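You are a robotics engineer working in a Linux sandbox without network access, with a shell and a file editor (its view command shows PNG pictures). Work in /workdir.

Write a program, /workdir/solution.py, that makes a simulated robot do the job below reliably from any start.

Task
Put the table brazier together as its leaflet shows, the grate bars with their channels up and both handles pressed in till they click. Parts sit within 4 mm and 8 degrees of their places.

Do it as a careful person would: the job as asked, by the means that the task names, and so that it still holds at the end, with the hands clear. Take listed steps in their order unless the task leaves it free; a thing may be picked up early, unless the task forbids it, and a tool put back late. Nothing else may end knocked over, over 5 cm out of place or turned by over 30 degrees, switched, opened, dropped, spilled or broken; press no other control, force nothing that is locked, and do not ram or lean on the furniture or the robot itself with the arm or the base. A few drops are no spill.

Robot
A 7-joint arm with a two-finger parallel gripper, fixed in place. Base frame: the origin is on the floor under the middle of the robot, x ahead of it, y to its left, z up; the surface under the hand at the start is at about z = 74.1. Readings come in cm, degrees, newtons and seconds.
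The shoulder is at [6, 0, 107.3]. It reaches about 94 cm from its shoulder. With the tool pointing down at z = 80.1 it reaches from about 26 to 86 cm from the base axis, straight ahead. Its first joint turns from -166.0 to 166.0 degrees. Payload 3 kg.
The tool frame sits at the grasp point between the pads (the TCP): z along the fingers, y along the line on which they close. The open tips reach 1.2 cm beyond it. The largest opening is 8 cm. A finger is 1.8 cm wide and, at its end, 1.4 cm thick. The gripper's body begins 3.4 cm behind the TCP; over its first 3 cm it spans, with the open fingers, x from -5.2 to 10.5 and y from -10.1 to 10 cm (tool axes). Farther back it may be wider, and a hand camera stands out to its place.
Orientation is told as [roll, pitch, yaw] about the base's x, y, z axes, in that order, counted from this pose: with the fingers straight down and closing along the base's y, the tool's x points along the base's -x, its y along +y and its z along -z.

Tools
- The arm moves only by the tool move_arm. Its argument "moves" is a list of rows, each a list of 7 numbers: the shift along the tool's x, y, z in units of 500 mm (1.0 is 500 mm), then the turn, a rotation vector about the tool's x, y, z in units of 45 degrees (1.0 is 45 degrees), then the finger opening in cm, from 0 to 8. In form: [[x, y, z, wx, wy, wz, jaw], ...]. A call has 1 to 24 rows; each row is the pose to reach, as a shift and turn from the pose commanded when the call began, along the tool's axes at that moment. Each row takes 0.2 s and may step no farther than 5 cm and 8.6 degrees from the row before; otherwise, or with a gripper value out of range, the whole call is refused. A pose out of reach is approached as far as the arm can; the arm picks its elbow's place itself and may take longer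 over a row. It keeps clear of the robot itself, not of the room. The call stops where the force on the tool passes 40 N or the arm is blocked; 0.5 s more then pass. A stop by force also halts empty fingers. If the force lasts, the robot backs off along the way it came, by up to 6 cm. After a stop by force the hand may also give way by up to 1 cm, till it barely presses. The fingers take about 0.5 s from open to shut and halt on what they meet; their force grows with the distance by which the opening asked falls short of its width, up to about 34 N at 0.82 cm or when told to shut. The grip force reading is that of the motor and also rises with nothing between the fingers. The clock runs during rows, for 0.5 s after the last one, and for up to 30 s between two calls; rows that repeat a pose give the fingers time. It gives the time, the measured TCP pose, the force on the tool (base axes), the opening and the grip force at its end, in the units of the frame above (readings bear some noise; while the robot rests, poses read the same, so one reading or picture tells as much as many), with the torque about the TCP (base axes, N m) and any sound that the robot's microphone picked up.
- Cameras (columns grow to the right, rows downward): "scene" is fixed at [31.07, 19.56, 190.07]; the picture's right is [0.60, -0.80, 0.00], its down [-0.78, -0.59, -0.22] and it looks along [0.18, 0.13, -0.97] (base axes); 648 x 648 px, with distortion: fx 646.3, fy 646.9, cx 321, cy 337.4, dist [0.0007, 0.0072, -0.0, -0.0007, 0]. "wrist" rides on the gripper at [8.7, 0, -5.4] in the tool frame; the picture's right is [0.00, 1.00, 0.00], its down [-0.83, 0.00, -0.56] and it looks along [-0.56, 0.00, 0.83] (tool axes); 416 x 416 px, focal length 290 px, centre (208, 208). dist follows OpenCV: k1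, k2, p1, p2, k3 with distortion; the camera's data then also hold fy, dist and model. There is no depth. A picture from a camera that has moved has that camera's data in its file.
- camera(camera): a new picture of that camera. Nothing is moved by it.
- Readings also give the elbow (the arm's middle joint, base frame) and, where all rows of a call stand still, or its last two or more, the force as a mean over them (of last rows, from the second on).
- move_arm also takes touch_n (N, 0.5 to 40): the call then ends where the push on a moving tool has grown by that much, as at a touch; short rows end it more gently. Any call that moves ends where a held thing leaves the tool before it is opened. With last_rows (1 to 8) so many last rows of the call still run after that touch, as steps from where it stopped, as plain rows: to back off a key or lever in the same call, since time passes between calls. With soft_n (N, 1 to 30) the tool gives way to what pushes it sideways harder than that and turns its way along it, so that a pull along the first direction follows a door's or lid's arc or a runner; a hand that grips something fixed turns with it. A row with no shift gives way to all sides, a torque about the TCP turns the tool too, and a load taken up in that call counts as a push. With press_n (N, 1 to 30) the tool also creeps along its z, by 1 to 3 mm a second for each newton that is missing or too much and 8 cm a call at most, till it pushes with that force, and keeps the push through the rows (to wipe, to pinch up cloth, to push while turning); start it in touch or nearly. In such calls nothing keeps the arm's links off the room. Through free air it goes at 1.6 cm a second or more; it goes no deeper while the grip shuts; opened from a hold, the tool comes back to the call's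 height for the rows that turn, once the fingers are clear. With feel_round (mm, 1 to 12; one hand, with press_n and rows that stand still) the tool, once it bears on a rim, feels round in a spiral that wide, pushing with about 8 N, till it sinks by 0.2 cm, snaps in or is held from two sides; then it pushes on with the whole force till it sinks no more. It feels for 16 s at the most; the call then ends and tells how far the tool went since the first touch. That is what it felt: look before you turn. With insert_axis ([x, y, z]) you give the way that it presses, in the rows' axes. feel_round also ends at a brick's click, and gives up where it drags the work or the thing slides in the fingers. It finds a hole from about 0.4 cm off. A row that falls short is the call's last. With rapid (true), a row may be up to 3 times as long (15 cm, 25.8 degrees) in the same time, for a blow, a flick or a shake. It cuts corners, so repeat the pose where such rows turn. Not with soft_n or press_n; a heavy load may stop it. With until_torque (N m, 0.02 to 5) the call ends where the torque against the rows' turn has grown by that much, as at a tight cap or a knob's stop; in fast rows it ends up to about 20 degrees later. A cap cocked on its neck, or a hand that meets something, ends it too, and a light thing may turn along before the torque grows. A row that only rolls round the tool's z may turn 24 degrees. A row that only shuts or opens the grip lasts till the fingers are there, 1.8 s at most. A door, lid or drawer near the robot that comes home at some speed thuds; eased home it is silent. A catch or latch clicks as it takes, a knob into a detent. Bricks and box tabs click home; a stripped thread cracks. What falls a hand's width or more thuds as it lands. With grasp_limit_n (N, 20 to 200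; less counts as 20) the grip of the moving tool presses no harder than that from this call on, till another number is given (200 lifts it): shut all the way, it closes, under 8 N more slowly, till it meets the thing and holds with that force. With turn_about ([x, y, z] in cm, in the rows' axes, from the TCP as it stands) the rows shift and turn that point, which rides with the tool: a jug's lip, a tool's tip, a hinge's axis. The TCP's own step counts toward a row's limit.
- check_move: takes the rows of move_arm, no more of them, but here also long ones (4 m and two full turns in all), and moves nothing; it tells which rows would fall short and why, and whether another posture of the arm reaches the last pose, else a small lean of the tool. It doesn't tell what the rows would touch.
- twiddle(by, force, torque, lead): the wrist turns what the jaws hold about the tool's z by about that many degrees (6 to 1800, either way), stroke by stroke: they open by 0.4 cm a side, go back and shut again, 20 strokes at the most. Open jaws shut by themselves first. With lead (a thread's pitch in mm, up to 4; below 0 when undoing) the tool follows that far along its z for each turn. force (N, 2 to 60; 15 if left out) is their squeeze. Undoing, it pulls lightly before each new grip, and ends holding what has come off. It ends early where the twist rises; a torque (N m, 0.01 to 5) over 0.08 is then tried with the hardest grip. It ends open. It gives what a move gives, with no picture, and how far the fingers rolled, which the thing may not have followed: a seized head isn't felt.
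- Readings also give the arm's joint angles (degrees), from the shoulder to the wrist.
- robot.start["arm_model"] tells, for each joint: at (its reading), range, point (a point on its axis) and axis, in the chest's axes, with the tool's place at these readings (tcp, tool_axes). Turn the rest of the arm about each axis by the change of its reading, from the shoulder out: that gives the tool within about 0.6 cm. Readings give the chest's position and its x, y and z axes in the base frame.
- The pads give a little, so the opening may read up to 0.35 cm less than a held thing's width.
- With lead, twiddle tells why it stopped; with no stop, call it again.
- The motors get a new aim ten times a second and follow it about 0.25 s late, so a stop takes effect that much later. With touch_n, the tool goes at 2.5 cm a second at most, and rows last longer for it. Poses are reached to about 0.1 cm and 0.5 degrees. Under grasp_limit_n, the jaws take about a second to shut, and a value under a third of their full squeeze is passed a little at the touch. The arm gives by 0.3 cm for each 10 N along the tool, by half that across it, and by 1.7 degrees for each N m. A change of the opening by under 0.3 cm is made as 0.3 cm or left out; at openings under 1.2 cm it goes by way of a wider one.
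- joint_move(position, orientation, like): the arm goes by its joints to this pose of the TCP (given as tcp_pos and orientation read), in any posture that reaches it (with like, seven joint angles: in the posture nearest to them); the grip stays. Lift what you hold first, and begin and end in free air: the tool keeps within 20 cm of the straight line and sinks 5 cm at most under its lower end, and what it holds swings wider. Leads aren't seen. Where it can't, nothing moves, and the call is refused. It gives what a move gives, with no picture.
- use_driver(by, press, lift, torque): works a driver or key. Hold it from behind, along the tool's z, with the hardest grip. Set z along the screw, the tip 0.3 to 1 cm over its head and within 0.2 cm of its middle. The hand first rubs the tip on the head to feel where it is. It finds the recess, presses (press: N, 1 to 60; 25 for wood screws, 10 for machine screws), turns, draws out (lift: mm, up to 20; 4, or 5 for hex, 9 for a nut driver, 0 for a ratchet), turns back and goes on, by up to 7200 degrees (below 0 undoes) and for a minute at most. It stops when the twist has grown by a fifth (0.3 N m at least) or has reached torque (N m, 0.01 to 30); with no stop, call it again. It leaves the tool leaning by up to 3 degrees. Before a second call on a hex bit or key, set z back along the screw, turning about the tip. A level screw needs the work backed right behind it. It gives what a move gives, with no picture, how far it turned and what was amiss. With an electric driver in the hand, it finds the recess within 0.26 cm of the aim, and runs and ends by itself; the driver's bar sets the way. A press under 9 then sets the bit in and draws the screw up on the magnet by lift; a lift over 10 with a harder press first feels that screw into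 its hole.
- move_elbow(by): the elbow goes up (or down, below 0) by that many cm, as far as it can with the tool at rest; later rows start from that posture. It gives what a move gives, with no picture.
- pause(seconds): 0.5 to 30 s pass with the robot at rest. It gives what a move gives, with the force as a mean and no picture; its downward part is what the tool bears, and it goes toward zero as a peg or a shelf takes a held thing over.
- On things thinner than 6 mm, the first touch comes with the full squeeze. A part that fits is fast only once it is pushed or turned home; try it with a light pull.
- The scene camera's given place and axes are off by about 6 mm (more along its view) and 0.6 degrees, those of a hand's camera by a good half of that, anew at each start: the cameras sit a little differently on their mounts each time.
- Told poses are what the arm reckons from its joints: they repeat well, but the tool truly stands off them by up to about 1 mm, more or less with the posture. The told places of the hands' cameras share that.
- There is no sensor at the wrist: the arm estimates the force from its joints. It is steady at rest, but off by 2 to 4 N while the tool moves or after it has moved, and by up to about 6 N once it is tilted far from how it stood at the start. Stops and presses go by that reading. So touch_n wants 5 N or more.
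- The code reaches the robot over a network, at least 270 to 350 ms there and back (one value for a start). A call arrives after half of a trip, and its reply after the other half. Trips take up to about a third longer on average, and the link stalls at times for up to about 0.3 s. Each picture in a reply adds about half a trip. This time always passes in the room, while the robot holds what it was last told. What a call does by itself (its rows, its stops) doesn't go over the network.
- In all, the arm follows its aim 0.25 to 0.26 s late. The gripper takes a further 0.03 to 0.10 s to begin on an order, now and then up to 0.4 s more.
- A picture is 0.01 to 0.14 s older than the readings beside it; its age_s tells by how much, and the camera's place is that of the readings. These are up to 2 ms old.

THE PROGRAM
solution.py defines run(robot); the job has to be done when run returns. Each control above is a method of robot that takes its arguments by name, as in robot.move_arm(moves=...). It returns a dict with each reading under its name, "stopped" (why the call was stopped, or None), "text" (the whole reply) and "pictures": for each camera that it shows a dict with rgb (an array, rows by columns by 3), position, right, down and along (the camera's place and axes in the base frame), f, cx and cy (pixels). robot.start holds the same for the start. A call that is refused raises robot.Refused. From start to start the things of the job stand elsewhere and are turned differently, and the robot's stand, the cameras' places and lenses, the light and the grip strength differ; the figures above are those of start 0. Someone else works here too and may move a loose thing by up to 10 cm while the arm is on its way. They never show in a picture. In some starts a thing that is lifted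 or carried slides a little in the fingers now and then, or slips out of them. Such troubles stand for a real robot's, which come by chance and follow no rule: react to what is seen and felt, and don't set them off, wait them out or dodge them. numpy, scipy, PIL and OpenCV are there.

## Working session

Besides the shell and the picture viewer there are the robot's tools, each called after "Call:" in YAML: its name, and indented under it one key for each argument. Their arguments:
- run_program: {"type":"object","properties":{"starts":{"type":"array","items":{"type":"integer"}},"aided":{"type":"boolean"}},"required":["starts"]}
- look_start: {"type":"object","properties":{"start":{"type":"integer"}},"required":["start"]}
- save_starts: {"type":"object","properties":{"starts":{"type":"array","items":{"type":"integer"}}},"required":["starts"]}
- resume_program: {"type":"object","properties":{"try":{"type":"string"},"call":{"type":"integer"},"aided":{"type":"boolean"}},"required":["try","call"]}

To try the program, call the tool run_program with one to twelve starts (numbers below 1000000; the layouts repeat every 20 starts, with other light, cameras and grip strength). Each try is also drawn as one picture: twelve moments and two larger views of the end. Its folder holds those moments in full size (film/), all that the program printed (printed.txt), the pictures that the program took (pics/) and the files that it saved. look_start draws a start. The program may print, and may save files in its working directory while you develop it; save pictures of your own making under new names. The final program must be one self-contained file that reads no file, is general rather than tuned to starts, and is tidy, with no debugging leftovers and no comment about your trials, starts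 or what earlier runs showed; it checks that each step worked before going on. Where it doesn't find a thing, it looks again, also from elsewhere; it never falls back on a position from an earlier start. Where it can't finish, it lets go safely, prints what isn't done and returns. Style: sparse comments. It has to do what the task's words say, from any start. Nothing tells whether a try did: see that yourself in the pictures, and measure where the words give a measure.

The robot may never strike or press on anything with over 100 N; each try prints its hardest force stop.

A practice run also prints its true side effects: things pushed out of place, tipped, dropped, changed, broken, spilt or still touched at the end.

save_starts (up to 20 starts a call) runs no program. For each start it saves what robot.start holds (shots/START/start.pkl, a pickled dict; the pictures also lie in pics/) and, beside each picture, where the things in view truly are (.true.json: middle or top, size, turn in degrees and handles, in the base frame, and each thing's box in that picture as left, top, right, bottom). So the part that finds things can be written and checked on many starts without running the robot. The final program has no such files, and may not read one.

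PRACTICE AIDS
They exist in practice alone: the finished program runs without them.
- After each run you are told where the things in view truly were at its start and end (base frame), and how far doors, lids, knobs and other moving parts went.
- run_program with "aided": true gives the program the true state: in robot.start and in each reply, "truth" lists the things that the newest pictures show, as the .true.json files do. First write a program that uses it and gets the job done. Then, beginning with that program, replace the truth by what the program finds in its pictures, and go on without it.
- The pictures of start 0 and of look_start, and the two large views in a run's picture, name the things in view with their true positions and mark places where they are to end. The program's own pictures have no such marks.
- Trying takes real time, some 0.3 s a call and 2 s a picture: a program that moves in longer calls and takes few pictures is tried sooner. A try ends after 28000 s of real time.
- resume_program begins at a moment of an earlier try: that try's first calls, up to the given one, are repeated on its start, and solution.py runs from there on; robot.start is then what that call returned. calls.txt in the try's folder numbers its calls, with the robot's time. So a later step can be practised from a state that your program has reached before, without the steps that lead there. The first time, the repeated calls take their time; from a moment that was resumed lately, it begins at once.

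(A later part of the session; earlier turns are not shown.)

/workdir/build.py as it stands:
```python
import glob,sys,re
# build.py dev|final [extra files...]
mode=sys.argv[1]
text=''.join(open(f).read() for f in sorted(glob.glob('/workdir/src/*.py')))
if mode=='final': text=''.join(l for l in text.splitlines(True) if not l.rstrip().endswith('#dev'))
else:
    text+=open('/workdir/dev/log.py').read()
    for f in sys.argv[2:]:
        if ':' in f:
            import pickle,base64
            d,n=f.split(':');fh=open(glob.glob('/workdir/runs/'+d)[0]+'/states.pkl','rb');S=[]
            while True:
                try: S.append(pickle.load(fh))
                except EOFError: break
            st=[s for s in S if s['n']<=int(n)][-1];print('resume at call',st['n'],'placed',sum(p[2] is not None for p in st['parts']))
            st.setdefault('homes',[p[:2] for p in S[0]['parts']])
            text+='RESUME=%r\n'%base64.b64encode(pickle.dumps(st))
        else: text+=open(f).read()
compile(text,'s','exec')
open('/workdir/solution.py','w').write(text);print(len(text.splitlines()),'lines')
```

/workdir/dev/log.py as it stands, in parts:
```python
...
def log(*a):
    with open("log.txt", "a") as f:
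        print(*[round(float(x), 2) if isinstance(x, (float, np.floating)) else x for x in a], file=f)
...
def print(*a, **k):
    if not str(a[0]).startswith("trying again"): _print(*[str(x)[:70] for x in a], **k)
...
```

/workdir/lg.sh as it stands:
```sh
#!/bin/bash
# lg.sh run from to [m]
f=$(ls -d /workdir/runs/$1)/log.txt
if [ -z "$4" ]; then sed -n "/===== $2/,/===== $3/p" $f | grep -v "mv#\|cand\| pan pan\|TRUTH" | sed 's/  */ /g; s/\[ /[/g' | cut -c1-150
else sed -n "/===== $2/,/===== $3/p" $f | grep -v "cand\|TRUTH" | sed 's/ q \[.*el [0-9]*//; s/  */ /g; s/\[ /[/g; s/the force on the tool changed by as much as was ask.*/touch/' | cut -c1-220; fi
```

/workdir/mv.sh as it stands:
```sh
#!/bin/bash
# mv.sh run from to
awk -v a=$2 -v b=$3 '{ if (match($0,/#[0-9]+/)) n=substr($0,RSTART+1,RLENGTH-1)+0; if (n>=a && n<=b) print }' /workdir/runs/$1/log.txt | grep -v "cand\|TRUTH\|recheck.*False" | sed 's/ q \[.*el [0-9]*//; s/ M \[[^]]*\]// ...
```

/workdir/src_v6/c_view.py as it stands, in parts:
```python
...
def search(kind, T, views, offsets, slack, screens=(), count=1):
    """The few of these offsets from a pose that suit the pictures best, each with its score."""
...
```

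```bash
cd /workdir && python3 - <<'E'
import glob,re,collections
T=collections.defaultdict(list)
for f in sorted(glob.glob('runs/*/log.txt')):
    prev=None;sec=''
    for l in open(f):
        if l.startswith('====='): sec=l[6:].strip()
        m=re.search(r'mv#(\d+) t([\d.]+) n(\d+) \[(.*?)\] \[(.*?)\].* jaw ([\d.]+) ([\d.]+) ([\d.]+)',l)
        if m:
            jaw,op,gf=map(float,m.groups()[5:]);t=float(m.group(2))
            if prev and prev[0]==0 and prev[2]>5 and prev[1]>4 and jaw>0 and 'brick' in sec:
                roll=float(m.group(5).split()[0])
                T[(sec,round(jaw,1))].append((f[5:17],'passed its limit' in l,op,roll,prev[2],round(t-prev[3],1)))
            prev=(jaw,op,gf,t)
for k in sorted(T):
    v=T[k];print(k,len(v),'stops',[(a[0].replace('_start',':'),)+a[2:] for a in v if a[1]],'rolls',collections.Counter(round(a[3]/4)*4 for a in v).most_common(4))
E
sed -n 1,140p src/f_plan.py
```

```text
('firebrick 1', 4.7) 83 stops [('023:61/', 4.97, 8.3, 40.8, 1.2), ('029:12/', 5.04, 8.2, 26.1, 1.1), ('037:83/', 4.99, 8.4, 44.3, 1.0)] rolls [(4, 46), (8, 37)]
('firebrick 1', 5.0) 2 stops [] rolls [(0, 1), (4, 1)]
('firebrick 2', 4.7) 82 stops [('036:90/', 4.98, -8.1, 27.2, 1.1), ('043:101', 5.0, -8.2, 44.0, 1.1), ('047:111', 5.0, -4.3, 38.9, 1.2), ('047:115', 4.98, -4.2, 29.3, 1.1)] rolls [(-8, 47), (-4, 35)]
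('firebrick 2', 5.0) 2 stops [] rolls [(-8, 2)]
('firebrick 3', 4.7) 79 stops [] rolls [(0, 76), (4, 3)]
('firebrick 3', 5.0) 3 stops [] rolls [(0, 3)]
('firebrick 4', 4.7) 72 stops [] rolls [(0, 61), (-4, 5), (4, 3), (-12, 1)]
('firebrick 4', 4.8) 1 stops [] rolls [(-8, 1)]
('firebrick 4', 4.9) 5 stops [] rolls [(-8, 5)]


# ---------------------------------------------------------------- planning

CEILING = 22.0  # the highest TCP over the bench that keeps the wrist under the shelf
PITCHES = (0, -6, 6, -12, 12, -20, 20, -28, 28, -36, 36, 45)

FINGER_SKIN = skin([(0, 1.2), (1.44, 1.2), (1.5, -0.5), (2.6, -2.2), (2.6, -3.4), (0.9, -3.4), (0.8, -0.6),
                    (0, -0.5)], 0, 0.9, 0.3)
BODY_SKIN = np.vstack([skin([(2, -3.4), (3.2, -10), (-3.2, -10), (-2, -3.4)], 1, 10.2, 0.8),
                       skin([(-2, -4.7), (-2, -9), (-5.2, -9), (-5.2, -4.7)], 1, 1.8, 0.7),
                       skin([(9.6, -4.4), (11, -6.7), (8.6, -9), (3, -10), (7, -6.2)], 1, 2, 0.7)])


def on_tips(pitch):
    """The pose of a pitched tool whose fingertips are at the origin's level."""
    a = np.radians(pitch)
    return shift(z=1.2 * np.cos(a) + 0.4 * abs(np.sin(a))) @ turn(y=pitch) @ DOWN


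class Pinch:
    """A way for the pads to lie on a part. Its frame is in the middle of their hold, z toward the hand."""

    def __init__(self, kind, depth, roll=0.0, pitch=0.0):
        self.round = kind is HANDLE or abs(pitch) == 90
        self.tilt, self.inside = np.array([roll, pitch], float), False
        section = carry(turn(*-self.tilt), kind.shape.solids[0] if self.round else kind.shape.corners)
        low, high = section.min(0), section.max(0)
        self.width, self.depth = high[1] - low[1], depth
        self.frame = turn(*self.tilt) @ shift(*(low + high)[:2] / 2, high[2] - depth / 2)

    def centred(self, hold):
        """A part's pose in the tool's frame once the pads have shut on it."""
        F = hold @ self.frame
        x, y, z = (DOWN @ F)[:3, 2]
        lie = turn(y=np.degrees(np.arctan2(x, z))) @ turn(x=-np.degrees(np.arcsin(y)))
        return shift(F[0, 3], 0, F[2, 3]) @ DOWN @ lie @ inv(self.frame)


class Grip:
    """A pinch taken at a spot along the part, with the hand pitched and less than fully down."""

    def __init__(self, pinch, spot, pitch, higher):
        self.pinch, self.hand = pinch, shift(spot, 0, higher - pinch.depth / 2) @ on_tips(pitch)
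        self.hold = inv(pinch.frame @ self.hand)
        self.bite, self.awkward, self.direct = pinch.depth - higher, False, True


class Handling:
    """For a kind: pinches, spots and heights to grip at, play of the open jaws, depth of its seat."""

    def __init__(self, pinches, spots, heights, play, seat):
        self.pinches, self.spots, self.heights, self.play, self.seat = pinches, spots, heights, play, seat


def sides(kind, *pinches):
    return [Pinch(kind, depth, side * roll) for depth, roll in pinches for side in ((1, -1) if roll else (1,))]


def leg_pinches():
    for side, way in itertools.product((90, -90), repeat=2):
        pinch = Pinch(HANDLE, 1.0, 180)
        pinch.width, pinch.frame = 0.6, shift(4, 0, 3.4) @ turn(x=side) @ level([0, 0, -0.2], way)
        yield pinch


def wall_pinches():
    for side in (1, -1):
        pinch = Pinch(GUTTER, 0.9)
        pinch.width, pinch.frame, pinch.inside = 0.29, pinch.frame @ shift(y=1.055 * side), True
        yield pinch


HANDLING = {
    BRICK: Handling(sides(BRICK, (1.25, 0), (1.8, 90)), (0, 1.5, -1.5, 3, -3), (0, 0.35), 1.2, 1.4),
    POT: Handling([Pinch(POT, 2.0)] + [Pinch(POT, 2.8, 0, a) for a in (90, -90, 180, -180)],
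                  (0,), (0, 0.5, 1.0), 1.2, 0.9),
    GUTTER: Handling(sides(GUTTER, (1.35, 0), (1.8, 90), (1.5, 180)) + list(wall_pinches()),
                     (-4.6, 0, 4.6, -7, 7), (0, 0.4), 0.9, 1.1),
    COMB: Handling(sides(COMB, (1.9, 0), (0.42, 90)), (-1.5, 1.5, -4.5, 4.5), (0, 0.45), 1.2, 1.9),
    BAR: Handling(sides(BAR, (1.35, 0), (1.45, 48.6), (1.55, 90), (1.45, 131.4), (1.2, 180)),
                  (-2, -3.8, 0, 3.8, -8.1, 8.1), (0, 0.55), 0.26, 1.3),
    HANDLE: Handling(sides(HANDLE, *[(2.45, roll) for roll in (*range(0, 71, 10), 90, 110, 130)])
                     + list(leg_pinches()), (0, -2, 2), (0,), 1.2, 3.3)}

# How far from upright a part may be let go and still right itself.
RIGHTS_ITSELF = {BRICK: 60, POT: 35, GUTTER: 55, BAR: 20}
LIES_FLAT = {COMB: 90, HANDLE: 84}

# Where a tray is drawn, seen from its farthest stand (nearer, outward, up): the rack by a rail, others by their top.
TRAY_HOLDS = {COMB: [(d, 0, 0) for d in (4, 1.9, 5.5)], HANDLE: [(d, 5, 0) for d in (14, 17, 10, 7)],
              BAR: [(d, side, 0.4) for side in (-6, 6) for d in (18.7, 15.3, 22.1)]}

# Spots on the pan where a flat comb overhangs, so that a finger gets under it.
LEDGES = level([-15.3, MIDDLE, RIM], -90), level([0, DRAIN - 1.1, BRACKET + 1.8], 0)


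class Part:
    def __init__(self, kind, pose, stray=False):
        self.kind, self.pose, self.place, self.stray = kind, pose, None, stray

    @property
    def mounted(self):
        return self.kind in STANDS and not (self.stray or self.place)

    @property
    def model(self):
        return PEGGED if self.mounted and self.kind is HANDLE else self.kind

    @property
    def centre(self):
        return carry(self.pose, [0, 0, self.kind.shape.corners[:, 2].max() / 2])

    @property
    def points(self):
        return carry(self.pose, self.kind.shape.points)

    def is_at(self, other):
        return other is not None and np.linalg.norm((self.pose - other.pose)[:3, 3]) < 1.6


class Move:
    """The hand brought in along `way` to `tool`, with the part at `pose` and a margin round the fingers."""

    def __init__(self, cost, pose, tool, opening, way=UP, margin=0.3):
        self.cost, self.pose, self.tool, self.opening = cost, pose, tool, opening
        self.way, self.margin = way, margin

    def back(self, distance):
        return shift(*distance * self.way) @ self.tool


class Place:
    def __init__(self, name, kind, pose):
        self.name, self.kind, self.pose = name, kind, pose


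def places():
    """Where the parts belong in the pan's frame, in the leaflet's order."""
    steps = [(BRICK, [level([BAYS[i], MIDDLE, FLOOR], 90) for i in (0, 3, 1, 2)]),
```

```bash
cd /workdir && rm -rf src_v7 && cp -r src src_v7 && python3 build.py dev && python3 -c "import solution"
```

```text
2297 lines
```

Call:
run_program:
  starts: [116,117,118,119,120,121,122,135]
  aided: true

```text
start 116: the program ran to its end; ended at 1045 s after 493 calls; force stops 0; side effects: none; picture: runs/048_start116/film.png
truly, at the start (base frame, cm): brazier pan middle [57.5, -39.5, 78.7], turned -129.0 degrees; grate bar middle [62.9, -4.1, 76.6], turned -43.0 degrees; grate bar middle [65.4, -6.4, 76.6], turned -43.0 degrees; grate bar middle [67.9, -8.7, 76.6], turned -43.0 degrees; grate bar middle [70.4, -11.0, 76.6], turned -43.0 degrees; grate bar middle [72.8, -13.3, 76.6], turned -43.0 degrees; grate bar middle [75.3, -15.7, 76.6], turned -43.0 degrees; grate bar middle [77.8, -18.0, 76.6], turned -43.0 degrees; grate bar middle [80.3, -20.3, 76.6], turned -43.0 degrees; grate bar middle [82.8, -22.6, 76.6], turned -43.0 degrees; grate comb middle [43.9, -26.4, 76.4], turned -128.0 degrees; grate comb middle [46.9, -28.7, 76.4], turned -128.0 degrees; grease gutter middle [40.4, -23.7, 75.5], turned -128.0 degrees; small firebrick middle [18.8, -51.6, 75.5], turned -90.0 degrees; small firebrick middle [27.6, -62.3, 75.6], turned 133.0 degrees; small firebrick middle [31.7, -66.5, 75.6], turned -49.0 degrees
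truly, at the end (base frame, cm): brazier pan middle [57.5, -39.5, 78.7], turned -129.0 degrees; grate bar middle [51.0, -49.5, 85.0], turned -129.0 degrees; grate bar middle [52.9, -47.2, 85.0], turned -129.0 degrees; grate bar middle [54.7, -44.8, 85.0], turned -129.0 degrees; grate bar middle [56.6, -42.5, 85.0], turned -129.0 degrees; grate bar middle [58.5, -40.2, 85.0], turned -129.0 degrees; grate bar middle [60.4, -37.9, 85.0], turned -129.0 degrees; grate bar middle [62.3, -35.5, 85.0], turned -129.0 degrees; grate bar middle [64.1, -33.2, 85.0], turned -129.0 degrees; grate bar middle [66.1, -30.8, 85.0], turned -129.0 degrees; grate comb middle [63.9, -44.5, 83.6], turned -129.0 degrees; grate comb middle [54.8, -37.1, 83.6], turned -129.0 degrees; grease gutter middle [51.3, -34.5, 82.4], turned -129.0 degrees; small firebrick middle [65.1, -33.6, 80.6], turned -129.0 degrees; small firebrick middle [61.3, -38.4, 80.6], turned 51.0 degrees; small firebrick middle [57.3, -43.3, 80.6], turned -129.0 degrees
the brazier is assembled

start 117: the program ran to its end; ended at 951 s after 463 calls; force stops 0; side effects: none; picture: runs/048_start117/film.png
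truly, at the start (base frame, cm): brazier pan middle [66.7, 3.4, 79.8], turned -89.0 degrees; grate bar middle [44.7, 31.3, 77.7], turned 3.0 degrees; grate bar middle [48.1, 31.5, 77.7], turned 3.0 degrees; grate bar middle [51.5, 31.7, 77.7], turned 3.0 degrees; grate bar middle [54.9, 31.9, 77.7], turned 3.0 degrees; grate bar middle [58.3, 32.1, 77.7], turned 3.0 degrees; grate bar middle [61.7, 32.3, 77.7], turned 3.0 degrees; grate bar middle [65.1, 32.5, 77.7], turned 3.0 degrees; grate bar middle [68.5, 32.7, 77.7], turned 3.0 degrees; grate bar middle [71.9, 32.9, 77.7], turned 3.0 degrees; grate comb middle [48.4, 1.1, 77.5], turned -90.0 degrees; grate comb middle [52.2, 1.1, 77.5], turned -90.0 degrees; grease gutter middle [44.0, 1.1, 76.6], turned -90.0 degrees; small firebrick middle [54.0, -36.7, 76.7], turned 19.0 degrees; small firebrick middle [61.2, -34.3, 76.7], turned 19.0 degrees; small firebrick middle [68.4, -31.9, 76.7], turned 19.0 degrees
truly, at the end (base frame, cm): brazier pan middle [66.8, 3.4, 79.8], turned -89.0 degrees; grate bar middle [68.4, -8.4, 86.1], turned -89.0 degrees; grate bar middle [68.3, -5.5, 86.1], turned -89.0 degrees; grate bar middle [68.2, -2.5, 86.1], turned -89.0 degrees; grate bar middle [68.0, 0.5, 86.1], turned -89.0 degrees; grate bar middle [68.0, 3.6, 86.1], turned -89.0 degrees; grate bar middle [68.0, 6.5, 86.1], turned -89.0 degrees; grate bar middle [67.9, 9.5, 86.1], turned -89.0 degrees; grate bar middle [67.8, 12.5, 86.1], turned -89.0 degrees; grate bar middle [67.8, 15.6, 86.1], turned -89.0 degrees; grate comb middle [74.9, 3.7, 84.7], turned -89.0 degrees; grate comb middle [63.2, 3.4, 84.7], turned -89.0 degrees; grease gutter middle [58.9, 3.3, 83.5], turned -89.0 degrees; small firebrick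 middle [68.8, 12.8, 81.7], turned 91.0 degrees; small firebrick middle [69.2, -5.9, 81.7], turned -89.0 degrees; small firebrick middle [68.9, 6.6, 81.7], turned -89.0 degrees
the brazier is assembled

start 118: the program ran to its end; ended at 909 s after 466 calls; force stops 1, the hardest at 40 N; side effects: none; picture: runs/048_start118/film.png
truly, at the start (base frame, cm): brazier pan middle [69.1, 14.4, 78.8], turned -97.0 degrees; grate bar middle [49.7, 47.3, 76.7], turned -2.0 degrees; grate bar middle [53.1, 47.2, 76.7], turned -2.0 degrees; grate bar middle [56.5, 47.1, 76.7], turned -2.0 degrees; grate bar middle [59.9, 47.0, 76.7], turned -2.0 degrees; grate bar middle [63.3, 46.9, 76.7], turned -2.0 degrees; grate bar middle [66.7, 46.8, 76.7], turned -2.0 degrees; grate bar middle [70.1, 46.7, 76.7], turned -2.0 degrees; grate bar middle [73.5, 46.6, 76.7], turned -2.0 degrees; grate bar middle [76.9, 46.5, 76.7], turned -2.0 degrees; grate comb middle [49.8, 19.7, 76.5], turned -97.0 degrees; grate comb middle [53.6, 19.3, 76.5], turned -97.0 degrees; grease gutter middle [45.5, 20.3, 75.6], turned -97.0 degrees; small firebrick middle [46.2, -13.5, 75.7], turned -116.0 degrees; small firebrick middle [55.4, -17.4, 75.7], turned -4.0 degrees; small firebrick middle [62.3, -24.0, 75.7], turned 169.0 degrees
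truly, at the end (base frame, cm): brazier pan middle [69.2, 14.4, 78.8], turned -97.0 degrees; grate bar middle [69.0, 2.4, 85.1], turned -97.0 degrees; grate bar middle [69.3, 5.4, 85.1], turned -97.0 degrees; grate bar middle [69.7, 8.4, 85.1], turned -97.0 degrees; grate bar middle [70.0, 11.4, 85.1], turned -97.0 degrees; grate bar middle [70.4, 14.4, 85.1], turned -97.0 degrees; grate bar middle [70.8, 17.3, 85.1], turned -97.0 degrees; grate bar middle [71.1, 20.3, 85.1], turned -97.0 degrees; grate bar middle [71.5, 23.3, 85.1], turned -97.0 degrees; grate bar middle [72.0, 26.3, 85.1], turned -97.0 degrees; grate comb middle [77.3, 13.5, 83.7], turned -97.0 degrees; grate comb middle [65.6, 15.0, 83.7], turned -97.0 degrees; grease gutter middle [61.2, 15.4, 82.5], turned -97.0 degrees; small firebrick middle [71.8, 17.3, 80.7], turned -97.0 degrees; small firebrick middle [72.5, 23.5, 80.7], turned -97.0 degrees; small firebrick middle [70.3, 4.9, 80.7], turned 83.0 degrees
the brazier is assembled

start 119: the program ran to its end; ended at 808 s after 432 calls; force stops 0; side effects: none; picture: runs/048_start119/film.png
truly, at the start (base frame, cm): brazier pan middle [70.1, -3.5, 79.0], turned -94.0 degrees; grate bar middle [52.6, 29.4, 76.9], turned -10.0 degrees; grate bar middle [56.0, 28.8, 76.9], turned -10.0 degrees; grate bar middle [59.3, 28.2, 76.9], turned -10.0 degrees; grate bar middle [62.7, 27.6, 76.9], turned -10.0 degrees; grate bar middle [66.0, 27.1, 76.9], turned -10.0 degrees; grate bar middle [69.4, 26.5, 76.9], turned -10.0 degrees; grate bar middle [72.7, 25.9, 76.9], turned -10.0 degrees; grate bar middle [76.1, 25.3, 76.9], turned -10.0 degrees; grate bar middle [79.4, 24.8, 76.9], turned -10.0 degrees; grate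 comb middle [46.4, -1.3, 76.6], turned -97.0 degrees; grate comb middle [50.2, -1.8, 76.6], turned -97.0 degrees; grease gutter middle [42.0, -0.8, 75.8], turned -97.0 degrees; small firebrick middle [43.0, -34.2, 75.9], turned -4.0 degrees; small firebrick middle [50.6, -34.7, 75.9], turned -4.0 degrees; small firebrick middle [58.2, -35.2, 75.9], turned -4.0 degrees
truly, at the end (base frame, cm): brazier pan middle [70.2, -3.5, 79.0], turned -94.0 degrees; grate bar middle [70.7, -15.4, 85.3], turned -94.0 degrees; grate bar middle [70.9, -12.4, 85.3], turned -94.0 degrees; grate bar middle [71.0, -9.5, 85.3], turned -94.0 degrees; grate bar middle [71.2, -6.5, 85.3], turned -94.0 degrees; grate bar middle [71.5, -3.5, 85.3], turned -94.0 degrees; grate bar middle [71.6, -0.5, 85.3], turned -94.0 degrees; grate bar middle [71.8, 2.5, 85.3], turned -94.0 degrees; grate bar middle [71.9, 5.5, 85.3], turned -94.0 degrees; grate bar middle [72.1, 8.5, 85.3], turned -94.0 degrees; grate comb middle [78.3, -3.9, 83.8], turned -94.0 degrees; grate comb middle [66.6, -3.1, 83.8], turned -94.0 degrees; grease gutter middle [62.2, -3.0, 82.7], turned -94.0 degrees; small firebrick middle [73.1, 5.7, 80.9], turned -94.0 degrees; small firebrick middle [71.8, -13.0, 80.9], turned -94.0 degrees; small firebrick middle [72.7, -0.5, 80.9], turned -94.0 degrees
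the brazier is assembled

start 120: the program ran to its end; ended at 948 s after 472 calls; force stops 0; side effects: none; picture: runs/048_start120/film.png
truly, at the start (base frame, cm): brazier pan middle [55.5, 39.6, 78.7], turned -48.0 degrees; grate bar middle [20.6, 48.5, 76.6], turned 54.0 degrees; grate bar middle [22.6, 51.2, 76.6], turned 54.0 degrees; grate bar middle [24.6, 54.0, 76.6], turned 54.0 degrees; grate bar middle [26.6, 56.8, 76.6], turned 54.0 degrees; grate bar middle [28.6, 59.5, 76.6], turned 54.0 degrees; grate bar middle [30.6, 62.3, 76.6], turned 54.0 degrees; grate bar middle [32.6, 65.0, 76.6], turned 54.0 degrees; grate bar middle [34.6, 67.8, 76.6], turned 54.0 degrees; grate bar middle [36.6, 70.5, 76.6], turned 54.0 degrees; grate comb middle [41.5, 27.0, 76.4], turned -51.0 degrees; grate comb middle [44.4, 29.4, 76.4], turned -51.0 degrees; grease gutter middle [38.1, 24.2, 75.6], turned -51.0 degrees; small firebrick middle [66.3, -3.2, 75.6], turned -121.0 degrees; small firebrick middle [68.7, 8.0, 75.7], turned 42.0 degrees; small firebrick middle [74.3, 13.1, 75.7], turned 42.0 degrees
truly, at the end (base frame, cm): brazier pan middle [55.5, 39.7, 78.7], turned -48.0 degrees; grate bar middle [64.5, 31.7, 85.0], turned -48.0 degrees; grate bar middle [62.4, 33.9, 85.0], turned -48.0 degrees; grate bar middle [60.4, 36.1, 85.0], turned -48.0 degrees; grate bar middle [58.4, 38.3, 85.0], turned -48.0 degrees; grate bar middle [56.4, 40.5, 85.0], turned -48.0 degrees; grate bar middle [54.4, 42.8, 85.0], turned -48.0 degrees; grate bar middle [52.4, 45.0, 85.0], turned -48.0 degrees; grate bar middle [50.4, 47.2, 85.0], turned -48.0 degrees; grate bar middle [48.2, 49.4, 85.0], turned -48.0 degrees; grate comb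 middle [61.5, 45.2, 83.6], turned -48.0 degrees; grate comb middle [52.8, 37.3, 83.6], turned -48.0 degrees; grease gutter middle [49.7, 34.3, 82.5], turned -48.0 degrees; small firebrick middle [50.9, 48.1, 80.7], turned -48.0 degrees; small firebrick middle [63.4, 34.2, 80.7], turned -48.0 degrees; small firebrick middle [55.0, 43.5, 80.7], turned -48.0 degrees
the brazier is assembled

start 121: the program ran to its end; ended at 1034 s after 496 calls; force stops 0; side effects: none; picture: runs/048_start121/film.png
truly, at the start (base frame, cm): brazier pan middle [73.6, 15.0, 78.4], turned -94.0 degrees; grate bar middle [55.8, 51.7, 76.3], turned -14.0 degrees; grate bar middle [59.1, 50.8, 76.3], turned -14.0 degrees; grate bar middle [62.4, 50.0, 76.3], turned -14.0 degrees; grate bar middle [65.7, 49.2, 76.3], turned -14.0 degrees; grate bar middle [69.0, 48.3, 76.3], turned -14.0 degrees; grate bar middle [72.3, 47.5, 76.3], turned -14.0 degrees; grate bar middle [75.6, 46.7, 76.3], turned -14.0 degrees; grate bar middle [78.9, 45.8, 76.3], turned -14.0 degrees; grate bar middle [82.2, 45.0, 76.3], turned -14.0 degrees; grate comb middle [55.6, 17.4, 76.1], turned -93.0 degrees; grate comb middle [59.4, 17.1, 76.1], turned -93.0 degrees; grease gutter middle [51.2, 17.6, 75.3], turned -93.0 degrees; small firebrick middle [52.1, -15.3, 75.4], turned -104.0 degrees; small firebrick middle [60.4, -21.6, 75.4], turned -7.0 degrees; small firebrick middle [68.0, -22.5, 75.4], turned -7.0 degrees
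truly, at the end (base frame, cm): brazier pan middle [73.7, 15.0, 78.4], turned -94.0 degrees; grate bar middle [74.1, 3.1, 84.7], turned -94.0 degrees; grate bar middle [74.3, 6.0, 84.7], turned -94.0 degrees; grate bar middle [74.5, 9.0, 84.7], turned -94.0 degrees; grate bar middle [74.7, 12.0, 84.7], turned -94.0 degrees; grate bar middle [74.9, 15.0, 84.7], turned -94.0 degrees; grate bar middle [75.2, 18.0, 84.7], turned -94.0 degrees; grate bar middle [75.3, 21.0, 84.7], turned -94.0 degrees; grate bar middle [75.6, 24.0, 84.7], turned -94.0 degrees; grate bar middle [76.1, 27.0, 84.7], turned -94.0 degrees; grate comb middle [81.9, 14.5, 83.3], turned -94.0 degrees; grate comb middle [70.1, 15.4, 83.3], turned -94.0 degrees; grease gutter middle [65.8, 15.5, 82.2], turned -94.0 degrees; small firebrick middle [76.2, 18.0, 80.4], turned -94.0 degrees; small firebrick middle [76.6, 24.2, 80.4], turned -94.0 degrees; small firebrick middle [75.3, 5.5, 80.4], turned -94.0 degrees
the brazier is assembled

start 122: the program ran to its end; ended at 946 s after 464 calls; force stops 1, the hardest at 40 N; side effects: none; picture: runs/048_start122/film.png
truly, at the start (base frame, cm): brazier pan middle [66.3, 18.7, 78.9], turned -83.0 degrees; grate bar middle [40.8, 49.0, 76.8], turned 1.0 degrees; grate bar middle [44.2, 49.1, 76.8], turned 1.0 degrees; grate bar middle [47.6, 49.1, 76.8], turned 1.0 degrees; grate bar middle [51.0, 49.2, 76.8], turned 1.0 degrees; grate bar middle [54.4, 49.3, 76.8], turned 1.0 degrees; grate bar middle [57.8, 49.4, 76.8], turned 1.0 degrees; grate bar middle [61.2, 49.4, 76.8], turned 1.0 degrees; grate bar middle [64.6, 49.5, 76.8], turned 1.0 degrees; grate bar middle [68.0, 49.6, 76.8], turned 1.0 degrees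; grate comb middle [46.9, 15.9, 76.5], turned -86.0 degrees; grate comb middle [50.6, 16.2, 76.5], turned -86.0 degrees; grease gutter middle [42.5, 15.6, 75.7], turned -86.0 degrees; small firebrick middle [51.0, -15.4, 75.8], turned 6.0 degrees; small firebrick middle [58.5, -14.6, 75.8], turned 6.0 degrees; small firebrick middle [66.1, -13.9, 75.8], turned 6.0 degrees
truly, at the end (base frame, cm): brazier pan middle [66.3, 18.8, 78.9], turned -83.0 degrees; grate bar middle [69.1, 7.1, 85.2], turned -83.0 degrees; grate bar middle [68.7, 10.1, 85.2], turned -83.0 degrees; grate bar middle [68.3, 13.0, 85.2], turned -83.0 degrees; grate bar middle [67.9, 16.0, 85.2], turned -83.0 degrees; grate bar middle [67.6, 19.0, 85.2], turned -83.0 degrees; grate bar middle [67.2, 22.0, 85.2], turned -83.0 degrees; grate bar middle [66.7, 24.9, 85.2], turned -83.0 degrees; grate bar middle [66.5, 27.9, 85.2], turned -83.0 degrees; grate bar middle [66.0, 30.9, 85.2], turned -83.0 degrees; grate comb middle [74.5, 19.9, 83.7], turned -83.0 degrees; grate comb middle [62.7, 18.4, 83.7], turned -83.0 degrees; grease gutter middle [58.4, 17.8, 82.6], turned -83.0 degrees; small firebrick middle [67.4, 28.4, 80.8], turned -83.0 degrees; small firebrick middle [69.7, 9.8, 80.8], turned -83.0 degrees; small firebrick middle [68.2, 22.1, 80.8], turned -83.0 degrees
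the brazier is assembled

start 135: the program ran to its end; ended at 983 s after 484 calls; force stops 0; side effects: none; picture: runs/048_start135/film.png
truly, at the start (base frame, cm): brazier pan middle [63.2, 3.5, 79.5], turned -92.0 degrees; grate bar middle [52.8, 36.6, 77.4], turned 1.0 degrees; grate bar middle [56.2, 36.6, 77.4], turned 1.0 degrees; grate bar middle [59.6, 36.7, 77.4], turned 1.0 degrees; grate bar middle [63.0, 36.7, 77.4], turned 1.0 degrees; grate bar middle [66.4, 36.7, 77.4], turned 1.0 degrees; grate bar middle [69.8, 36.8, 77.4], turned 1.0 degrees; grate bar middle [73.2, 36.8, 77.4], turned 1.0 degrees; grate bar middle [76.6, 36.8, 77.4], turned 1.0 degrees; grate bar middle [80.0, 36.9, 77.4], turned 1.0 degrees; grate comb middle [45.3, 6.3, 77.2], turned -94.0 degrees; grate comb middle [49.1, 6.0, 77.2], turned -94.0 degrees; grease gutter middle [40.9, 6.6, 76.4], turned -94.0 degrees; small firebrick middle [42.2, -24.5, 76.5], turned -102.0 degrees; small firebrick middle [51.0, -34.7, 76.5], turned 177.0 degrees; small firebrick middle [58.9, -28.6, 76.5], turned -2.0 degrees
truly, at the end (base frame, cm): brazier pan middle [63.3, 3.5, 79.5], turned -92.0 degrees; grate bar middle [64.1, -8.5, 85.8], turned -92.0 degrees; grate bar middle [64.2, -5.5, 85.8], turned -92.0 degrees; grate bar middle [64.2, -2.4, 85.8], turned -92.0 degrees; grate bar middle [64.4, 0.5, 85.8], turned -92.0 degrees; grate bar middle [64.5, 3.5, 85.8], turned -92.0 degrees; grate bar middle [64.6, 6.5, 85.8], turned -92.0 degrees; grate bar middle [64.7, 9.5, 85.8], turned -92.0 degrees; grate bar middle [64.9, 12.5, 85.8], turned -92.0 degrees; grate bar middle [65.0, 15.5, 85.8], turned -92.0 degrees; grate comb middle [71.4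, 3.3, 84.4], turned -92.0 degrees; grate comb middle [59.6, 3.7, 84.4], turned -92.0 degrees; grease gutter middle [55.3, 3.8, 83.3], turned -92.0 degrees; small firebrick middle [65.9, 12.7, 81.5], turned -92.0 degrees; small firebrick middle [65.1, -5.9, 81.5], turned 88.0 degrees; small firebrick middle [65.6, 6.6, 81.5], turned -92.0 degrees
the brazier is assembled
```

```bash
cd /workdir && python3 sm.py '048*' x 700
```

```text
048_start116 (end handle 2 #493) | [brick 1] #43 slide 0.1,-0.6,0; [brick 2] #65 slide -0.0,-0.5,-1; [brick 3] #76 push firebrick [-3.31 -3.05 0. ] 17.49 24.0; [gutter] #161 the part slipped out of the fingers; #172 found 1.73 [ -1. -23. 2.] 1; [comb 1] #189 pull comb [-4.31 3.35 -0. ] 0.0; #193 survey
048_start117 (end handle 2 #463) | [comb 1] #159 pull comb [-5.9 0.03 -0. ] 0.0; #163 survey
048_start118 (end handle 2 #466) | [brick 2] #69 FORCE 40 N  4.65 5.07 0.1; [comb 1] #161 pull comb [-4.43 0.56 -0. ] 0.0; #165 survey; [handle 1] #423 high 2.84
048_start119 (end handle 2 #432) | 
048_start120 (end handle 2 #472) | [comb 1] #160 pull comb [-4.12 -3.39 -0. ] 0.0; #164 survey; [bar 9] #408 the pan was not where it had been
048_start121 (end handle 2 #496) | [brick 1] #43 slide 0.0,-0.5,-0; [comb 1] #159 pull comb [-6.05 0.38 -0. ] 0.0; #163 survey; [bar 9] #393 pull grate bar [-4.06 1.06 -0. ] 0.0; #401 survey; #445 off [0.3, 0.1, 0.0, -0.1]
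048_start122 (end handle 2 #464) | [brick 1] #48 FORCE 40 N  4.65 4.68 0.0; [comb 1] #162 pull comb [-4.58 -0.34 -0. ] 0.0; #166 survey; #176 unwind
048_start135 (end handle 2 #484) | [brick 2] #63 the fingers did not get round the firebrick; #75 found 1.23 [32. -9. 2.] 0; #75 unsure firebrick False; #82 slide -0.0,-0.6,0; [brick 3] #103 slide 0.0,-0.5,-0; [comb 1] #178 pull comb [-6.21 0.46 -0. ] 0.0; #182 survey
```

View /workdir/runs/048_start121/film.png

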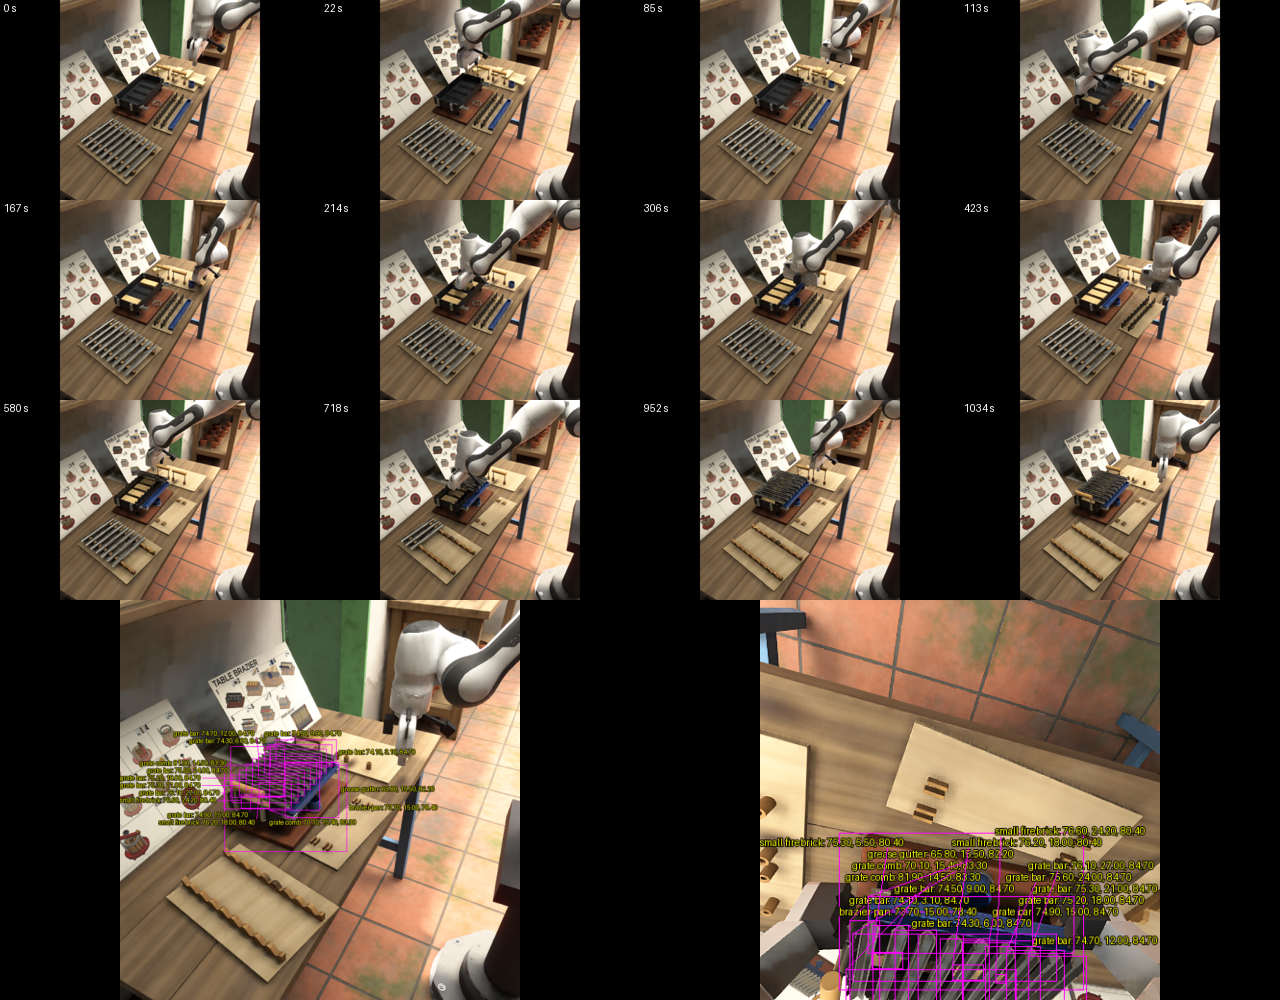

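```bash
cd /workdir && ./lg.sh 048_start121 "grate bar 9" "handle 1" m | tail -32 | cut -c1-200; echo; ./lg.sh 048_start120 "grate bar 9" "handle 1" m | sed -n 10,22p | cut -c1-200
```

```text
roll 0 0 0.76 0.76
 #428 refit grate bar moved [0.01 0. 0.04 -0.62 0.12 -0.03] support 0.63 err [-0.09 -0.08 0.08] tilt 0.18 0
 lean 21.31 wrist 5.23 70.16 2.13 [1.17 1.13]
 mv#429 t909.4 n4 [77.38 43.82 78.9 ] [-8.3 -19.8 77.8] miss [0.02 0.02 -0.06 -0.15 -0.16 0.16] F [0.6 0.6 -0.5] M [0.01 0.21 0.38] jaw 2.13 2.18 0.0 
 mv#430 t911.3 n5 [77.66 43.75 77.08] [-8.8 -19.7 78. ] miss [0.01 -0.01 -0.07 0.28 -0.09 -0.04] F [1.1 0.2 0.4] M [-0.01 0.05 0.37] jaw 2.13 2.18 0.0 {'touch_n': 7} 
 mv#431 t912.7 n2 [77.67 43.76 77.08] [-8.8 -19.7 78.1] miss [-0.01 -0.01 -0.03 0.11 -0.06 -0.11] F [1.4 0.4 1.9] M [0. 0.09 0.45] jaw 0.0 1.66 40.4 
 mv#432 t915.0 n7 [77.64 43.77 80.05] [-8.8 -19.7 78. ] miss [0. 0.03 0.01 0.09 -0.01 0.04] F [0.5 -0.9 -0.6] M [0.16 0.14 0.25] jaw 0.0 1.66 39.8 
 #433 hold grate bar moved [0.02 0.04 -0. 0.21 -0.03 -0.01] support 0.61 err [-0.08 -0.04 0.02] tilt 8.09 3
put [0. 0.62 0.62 0. -0. 0. ] [0.36 3.08] 58.77 -75.89
 mv#434 t920.0 n16 [73.84 27.5 88.73] [-0.3 -19.9 -4.2] miss [0.06 0.03 -0.06 0.07 0.17 -0.03] F [-0.9 -0.6 -1.7] M [0.15 0.07 0.15] jaw 0.0 1.66 39.8 
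 #435 hold grate bar moved [-0.23 0.03 0.17 0.03 0.26 -0.11] support 0.68 err [-0.21 -0.03 0.23] tilt 0.57 5
 #435 pan pan moved [-0.04 -0. 0. -0. 0. -0.02] support 0.45 err [0.1 0.02 0.03] tilt 0.01 0
 mv#436 t923.0 n4 [74.17 27.46 87.84] [-0.1 -20.3 -4.2] miss [0. 0.01 0.08 0.06 0.03 0. ] F [0.1 -0.6 -1.5] M [0.16 0.13 0.24] jaw 0.0 1.66 40.0 
 mv#437 t924.0 n1 [74.17 27.44 87.5 ] [-0.1 -20.3 -4.2] miss [-0.02 -0.01 0.02 0.06 0.03 0. ] F [-0.5 -1.2 -1.1] M [0.07 0.07 0.3 ] jaw 0.0 1.66 39.6 
 mv#438 t926.5 n8 [74.21 27.4 85.89] [-0.2 -20.4 -4.3] miss [-0.13 -0.05 -0.14 0.2 -0.07 0.09] F [0.6 -4.1 1.9] M [0.09 0.16 0.33] jaw 0.0 1.66 39.9 {'touch_n': 6} 
seated -0.02 [0.6 -4.1 1.9]
 mv#439 t927.5 n1 [74.19 27.41 85.9 ] [-0.2 -20.4 -4.3] miss [0.03 0.01 0.01 -0. 0. 0. ] F [0.5 -3.8 0.3] M [0.08 0.14 0.34] jaw 0.0 1.66 39.7 
 mv#440 t928.8 n2 [74.23 27.33 85.87] [-0.3 -20.4 -4.3] miss [-0.02 -0.07 0.05 0.1 -0. -0. ] F [-0.9 -3.9 1. ] M [0.07 0.04 0.18] jaw 1.95 2.04 1.9 
 mv#441 t931.1 n7 [74.2 27.44 88.31] [-0.2 -20.3 -4.2] miss [0.05 0.07 0.07 -0.08 0.1 -0.09] F [0.2 -0.6 -0.3] M [0.14 0.12 0.12] jaw 1.95 1.96 0.1 
 mv#442 t932.9 n5 [73.17 30.5 92.07] [0.2 -0.3 -4.4] miss [0.01 0.02 -0.05 -0.2 -0.3 0.11] F [0.4 0.9 -0.4] M [-0.17 0.13 0.22] jaw 8.0 7.96 0.1 
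 mv#444 t935.1 n4 [72.68 23.52 91.99] [0.1 0.1 -4.3] miss [-0.03 0.02 0.03 -0.1 0.1 0.01] F [-0.3 -0.1 0.2] M [-0.07 0.08 0.2 ] jaw 8.0 7.96 0.1 
 #445 pan pan moved [-0.02 -0.04 0. -0. 0. 0.05] support 0.52 err [0.07 -0.02 0.03] tilt 0.01 0
roll 0 0 0.87 0.87
 #445 refit grate bar moved [0.32 0.07 0. -0.08 -0.1 0.1 ] support 0.86 err [0.09 -0.15 0.09] tilt 0.14 0
placed grate bar True [0.32 0.07 0. -0.08 -0.1 0.1 ]
roll 0 0 0.86 0.86
 #445 refit grate bar moved [-0.01 0.03 0.02 -0.19 -0.05 0.11] support 0.83 err [0.11 -0.15 0.1 ] tilt 0.21 0
placed grate bar True [-0.01 0.03 0.02 -0.19 -0.05 0.11]
roll 0 0 0.88 0.88
 #445 refit grate bar moved [0.04 0.03 0.01 -0.21 -0.14 0.13] support 0.83 err [0.09 -0.16 0.09] tilt 0.26 0
placed grate bar True [0.04 0.03 0.01 -0.21 -0.14 0.13]
===== handle 1

 lean 0.17 wrist 34.0 68.22 1.96 [1.61 3.87]
 mv#397 t806.0 n4 [38.04 69.39 78.99] [0.2 -0.3 144.2] miss [-0.07 -0.05 0.01 -0.2 -0.13 -0.1 ] F [-0.8 0. 0.6] M [0.14 -0.05 0.11] jaw 1.96 1.97 0.0 
 mv#398 t807.8 n5 [38.1 69.32 77.12] [0.2 -0.3 144.2] miss [0.02 -0.02 0.03 -0.2 -0.13 -0.1 ] F [-1.3 -0.3 -0.8] M [0.1 -0.14 0.15] jaw 1.96 1.97 0.0 {'touch_n': 7} 
 mv#399 t809.2 n2 [38.09 69.31 77.12] [0.2 -0.3 144.2] miss [0.01 0. 0.01 -0.1 -0.06 -0.05] F [-1.4 -0.3 -0.7] M [0.07 -0.17 0.17] jaw 0.0 1.63 37.0 
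 mv#400 t811.5 n7 [38.1 69.25 80.19] [0.2 -0.2 144.2] miss [0.05 0.04 -0.06 -0.05 0.07 -0.03] F [1.6 1.8 -1.4] M [0.03 0.22 -0.26] jaw 0.0 1.63 36.9 
put [-0. 0.62 0.62 -0. -0. 0. ] [0.4 3.8] 54.37 -53.03
 mv#401 t816.3 n19 [46.31 48.53 88.73] [0.1 -0.3 42. ] miss [0.14 0.07 0.07 -0.07 -0.17 0.17] F [-0.7 1.6 -1.9] M [-0.14 0.01 -0.13] jaw 0.0 1.63 36.8 
 #402 hold grate bar moved [-0.02 -0.01 0.03 -0.03 0.32 -0.17] support 0.88 err [0.07 0.05 0.01] tilt 0.19 0
 #402 pan pan moved [0. 0. -0. 0. -0. -0.] support 0.33 err [-0.02 -0.02 -0.01] tilt 0.0 0
 mv#403 t820.4 n11 [20.28 36.82 111.88] [-0.1 6.1 68.7] miss [0.03 0.03 0.07 0.09 -0.1 0.05] F [-2.1 0.6 -2.1] M [0.23 -0.04 -0.23] jaw 0.0 1.63 36.4 
 mv#405 t824.5 n14 [36.76 24.68 111.86] [-0.1 6.3 38.8] miss [0.08 -0.01 0.09 0.11 0.1 -0.05] F [-0.9 0.2 -2.1] M [0.01 -0.02 0.04] jaw 0.0 1.63 37.0 
 mv#407 t828.5 n14 [45. 5.96 111.85] [0.5 6.1 8.8] miss [0.06 -0.04 0.1 -0.49 -0.1 -0.05] F [-0.6 1.8 -2.6] M [-0.07 0.12 -0.15] jaw 0.0 1.63 37.2 
 #408 pan pan moved [0.03 -0.03 -0. 0. 0. 0.01] support 0.56 err [0. -0.05 -0.01] tilt 0.0 0
```

```bash
cd /workdir && ./lg.sh 048_start135 "firebrick 2" "firebrick 3" m | sed -n 1,22p | cut -c1-200; echo; ./mv.sh 048_start122 45 50; ./mv.sh 048_start118 66 71; ./mv.sh 048_start118 420 430
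```

```text
===== firebrick 2
plan 3.09 [0. 0.] [0. 0.57 -0. ]
 lean 0.79 wrist 79.81 49.09 5.6 [0.89 3.36]
 mv#55 t123.2 n18 [46.96 -34.59 85.47] [0. 0. 86.6] miss [0.01 -0.03 -0.08 0. 0. 0.09] F [0.7 -0.9 1.8] M [0.17 -0.17 0.04] jaw 8.0 7.96 0.1 
 #56 refit firebrick moved [-0.08 0.07 -0.02 1.18 -0.2 0.23] support 0.87 err [0.02 -0.01 -0.07] tilt 0.84 0
 lean 0.6 wrist 79.85 49.05 5.6 [0.87 3.33]
 mv#57 t125.4 n4 [51.02 -34.72 80.46] [0. -0.7 87.1] miss [-0.01 -0.03 0.04 -0. -0.1 -0.17] F [0.3 -0.1 1.5] M [0.12 -0.11 0.04] jaw 5.6 5.56 0.1 
 #58 refit firebrick moved [0.02 0.01 0.05 0.72 -0.56 -0.18] support 0.81 err [0.03 -0.02 -0.02] tilt 0.13 0
 lean 0.04 wrist 79.44 48.93 5.6 [0.93 3.36]
 mv#59 t127.5 n4 [51.02 -34.78 79.16] [0.3 0. 86.6] miss [0.05 -0.04 -0.11 -0.3 0.03 0.15] F [-0.1 0.4 1.3] M [-0.08 -0.18 0.12] jaw 5.6 5.56 0.1 
 mv#60 t129.3 n5 [50.96 -34.76 77.32] [0.2 0. 86.6] miss [0.03 0.02 -0.02 -0.2 0.03 0.15] F [-0.7 1.6 1.6] M [-0.13 -0.15 0.07] jaw 5.6 5.56 0.0 {'touch_n': 7} 
 mv#61 t130.9 n2 [50.96 -34.73 77.31] [-0.2 0.1 86.6] miss [-0.02 0.01 0. 0.3 0.12 0.07] F [0.3 -0.4 0.5] M [0.08 -0.18 0.04] jaw 0.0 0.0 30.5 
 mv#62 t132.6 n2 [50.96 -34.73 77.31] [-0.2 0.1 86.6] miss [-0.01 0.01 0. 0.15 0.06 0.04] F [0.3 -0.8 0.2] M [0.09 -0.16 0.04] jaw 5.6 5.6 0.1 
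 mv#63 t134.7 n7 [50.97 -34.72 81.56] [-0.2 0.2 87.1] miss [-0.01 0.01 -0.01 0.2 0.23 -0.35] F [0. 1. -0.1] M [-0.25 -0.14 0.01] jaw 5.6 5.6 0.1 
MISHAP the fingers did not get round the firebrick
 mv#64 t136.4 n4 [50.95 -34.74 88.53] [-0.2 0.2 87.1] miss [0.02 0.02 0.04 0.1 0.12 -0.18] F [0.4 0.5 -1.1] M [-0.23 -0.18 -0.13] jaw 5.6 5.6 0.1 
 mv#65 t142.0 n24 [51.72 -29.25 93.72] [-0.2 4.2 -89.9] miss [-0.01 0.01 -0.06 0.17 0.18 0.27] F [1.1 -0.6 0.5] M [0.31 0.1 -0.01] jaw 8.0 8.0 0.0 
 mv#66 t143.2 n2 [51.8 -29.06 93.92] [-0.2 4.2 -97.8] miss [-0.06 0.07 -0.03 0.19 0. 0.13] F [-0.9 0. -1.3] M [-0.14 -0.41 -0.09] jaw 8.0 8.0 0.0 
 mv#68 t146.4 n10 [45.95 -30.83 93.62] [0.1 2.2 -37.5] miss [-0.07 0.01 0.06 -0.09 0. -0.17] F [0.5 1.1 -0.1] M [-0.12 -0.11 0.01] jaw 8.0 8.0 0.1 
 mv#70 t149.2 n8 [54.38 -35.2 94.4 ] [0.2 32. -7.8] miss [0.01 -0.02 0.09 -0.27 -0.2 0.11] F [-0.4 -0.6 0. ] M [-0.17 -0.12 -0.06] jaw 8.0 8.0 0.1 
 mv#72 t152.1 n8 [45.59 -36.89 93.96] [0. 4.2 22.6] miss [0.02 0.04 -0.06 0.02 0. -0.27] F [2.1 -0.6 -0.2] M [0.08 0.24 -0.09] jaw 8.0 8.0 0.0 
 mv#74 t155.5 n11 [50.84 -38.93 94.33] [0.1 9.1 87.1] miss [0.05 -0.07 0.01 -0.14 -0.1 0.23] F [-0.8 0.3 0.7] M [-0.03 -0.08 -0.15] jaw 8.0 8.0 0.1 

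 mv#45 t106.2 n1 [67.38 28.13 83.53] [4. -0.1 6.9] F [-1.9 0.4 -1.4] jaw 0.0 4.38 23.7 
 mv#46 t108.7 n8 [67.37 28.08 81.78] [3.9 0.2 7.4] F [-1.5 0.5 0.8] jaw 0.0 4.38 23.9 {'touch_n': 6} 
seated -0.06 [-1.5 0.5 0.8]
 mv#47 t109.9 n1 [67.37 28.08 81.78] [3.9 0.2 7.4] F [-1.6 0.4 0.9] jaw 0.0 4.38 24.5 
 mv#48 t111.0 n2 [67.37 28.09 81.79] [3.9 0.2 7.4] F [-2.4 -1.5 3.5] jaw 4.65 4.68 0.0 stopped in row 2: the force on the tool passed its limit at 40 N (the 
 mv#49 t112.3 n2 [67.37 28.06 81.79] [4. 0.2 7.4] F [-0. 0.2 0.7] jaw 4.65 4.67 0.2 
 mv#50 t114.6 n7 [67.4 28.05 84.34] [4. 0.2 7.3] F [-0.8 1.2 0.7] jaw 4.65 4.67 0.1 
 mv#66 t141.3 n1 [70.31 5. 83.69] [-4. 0. -6.7] F [1.3 0.8 -1.1] jaw 0.0 4.37 40.9 
 mv#67 t143.7 n8 [70.29 5.02 81.8 ] [-4. 0. -6.7] F [1. -0.1 -0.5] jaw 0.0 4.37 41.2 {'touch_n': 6} 
seated -0.12 [1. -0.1 -0.5]
 mv#68 t144.7 n1 [70.29 5.03 81.82] [-4. 0. -6.7] F [0.9 -0.1 -0.4] jaw 0.0 4.37 41.2 
 mv#69 t145.8 n2 [70.31 5.07 81.89] [-4.2 0. -6.8] F [0.4 1.4 2. ] jaw 4.65 5.07 0.1 stopped in row 2: the force on the tool passed its limit at 40 N (the 
 mv#70 t147.2 n2 [70.31 5.06 81.88] [-4.2 0. -6.8] F [1.5 0.3 1.3] jaw 4.65 4.68 0.0 
 mv#71 t149.5 n7 [70.3 5.12 84.32] [-4.2 0. -6.8] F [1.2 0.5 2. ] jaw 4.65 4.68 0.1 
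 #420 hold handle moved [-0.12 -0.07 0. -0.55 0.56 -0.03] support 0.86
 #420 pan pan moved [-0.01 0. 0. -0. 0. 0.01] support 0.48 err [-0.05 -0.09 -0.06] tilt 0.0 0
 mv#421 t828.9 n4 [71.32 28.81 91.87] [0.2 -0.5 -7.4] F [1.5 1. 0.5] jaw 0.0 1.98 40.5 
 mv#422 t830.0 n1 [71.22 28.87 91.46] [0.2 -0.4 -6.9] F [1.8 1.4 0.9] jaw 0.0 1.98 41.5 
 mv#423 t831.9 n16 [71.18 28.97 90.67] [0.2 -0.4 -6.9] F [1.3 0.8 0.8] jaw 0.0 1.98 41.3 {'touch_n': 6} stopped in row 6: touch
seated 2.84 [1.3 0.8 0.8]
 mv#424 t833.5 n4 [71.3 28.86 92.51] [0.2 -0.5 -6.8] F [0.7 0.4 -1.5] jaw 0.0 1.98 40.8 
 #425 hold handle moved [-0.01 -0.02 0. -0.17 0.1 0.01] support 0.85
 #425 pan pan moved [0.01 -0.01 -0. -0. 0. 0.01] support 0.49 err [-0.04 -0.1 -0.06] tilt 0.0 0
 mv#426 t836.3 n4 [71.18 28.89 91.83] [0.7 -0.6 -6.9] F [1.9 0.6 0.8] jaw 0.0 1.98 41.2 
 mv#427 t837.3 n1 [71.21 28.9 91.39] [0.7 -0.6 -7.2] F [1.5 0.5 1.5] jaw 0.0 1.98 41.5 
 mv#428 t841.5 n16 [71.27 28.88 87.9 ] [0.7 -0.6 -7.3] F [0.5 0.1 1.5] jaw 0.0 1.98 40.9 {'touch_n': 6} stopped in row 16: touch
seated 0.08 [0.5 0.1 1.5]
 mv#429 t842.5 n1 [71.27 28.89 87.9 ] [0.6 -0.6 -7.3] F [0.5 0. 1.4] jaw 0.0 1.98 40.8 
 mv#430 t843.9 n2 [71.26 28.9 87.92] [0.4 -0.5 -7. ] F [0.9 0.5 1.2] jaw 2.5 2.47 0.0 
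```

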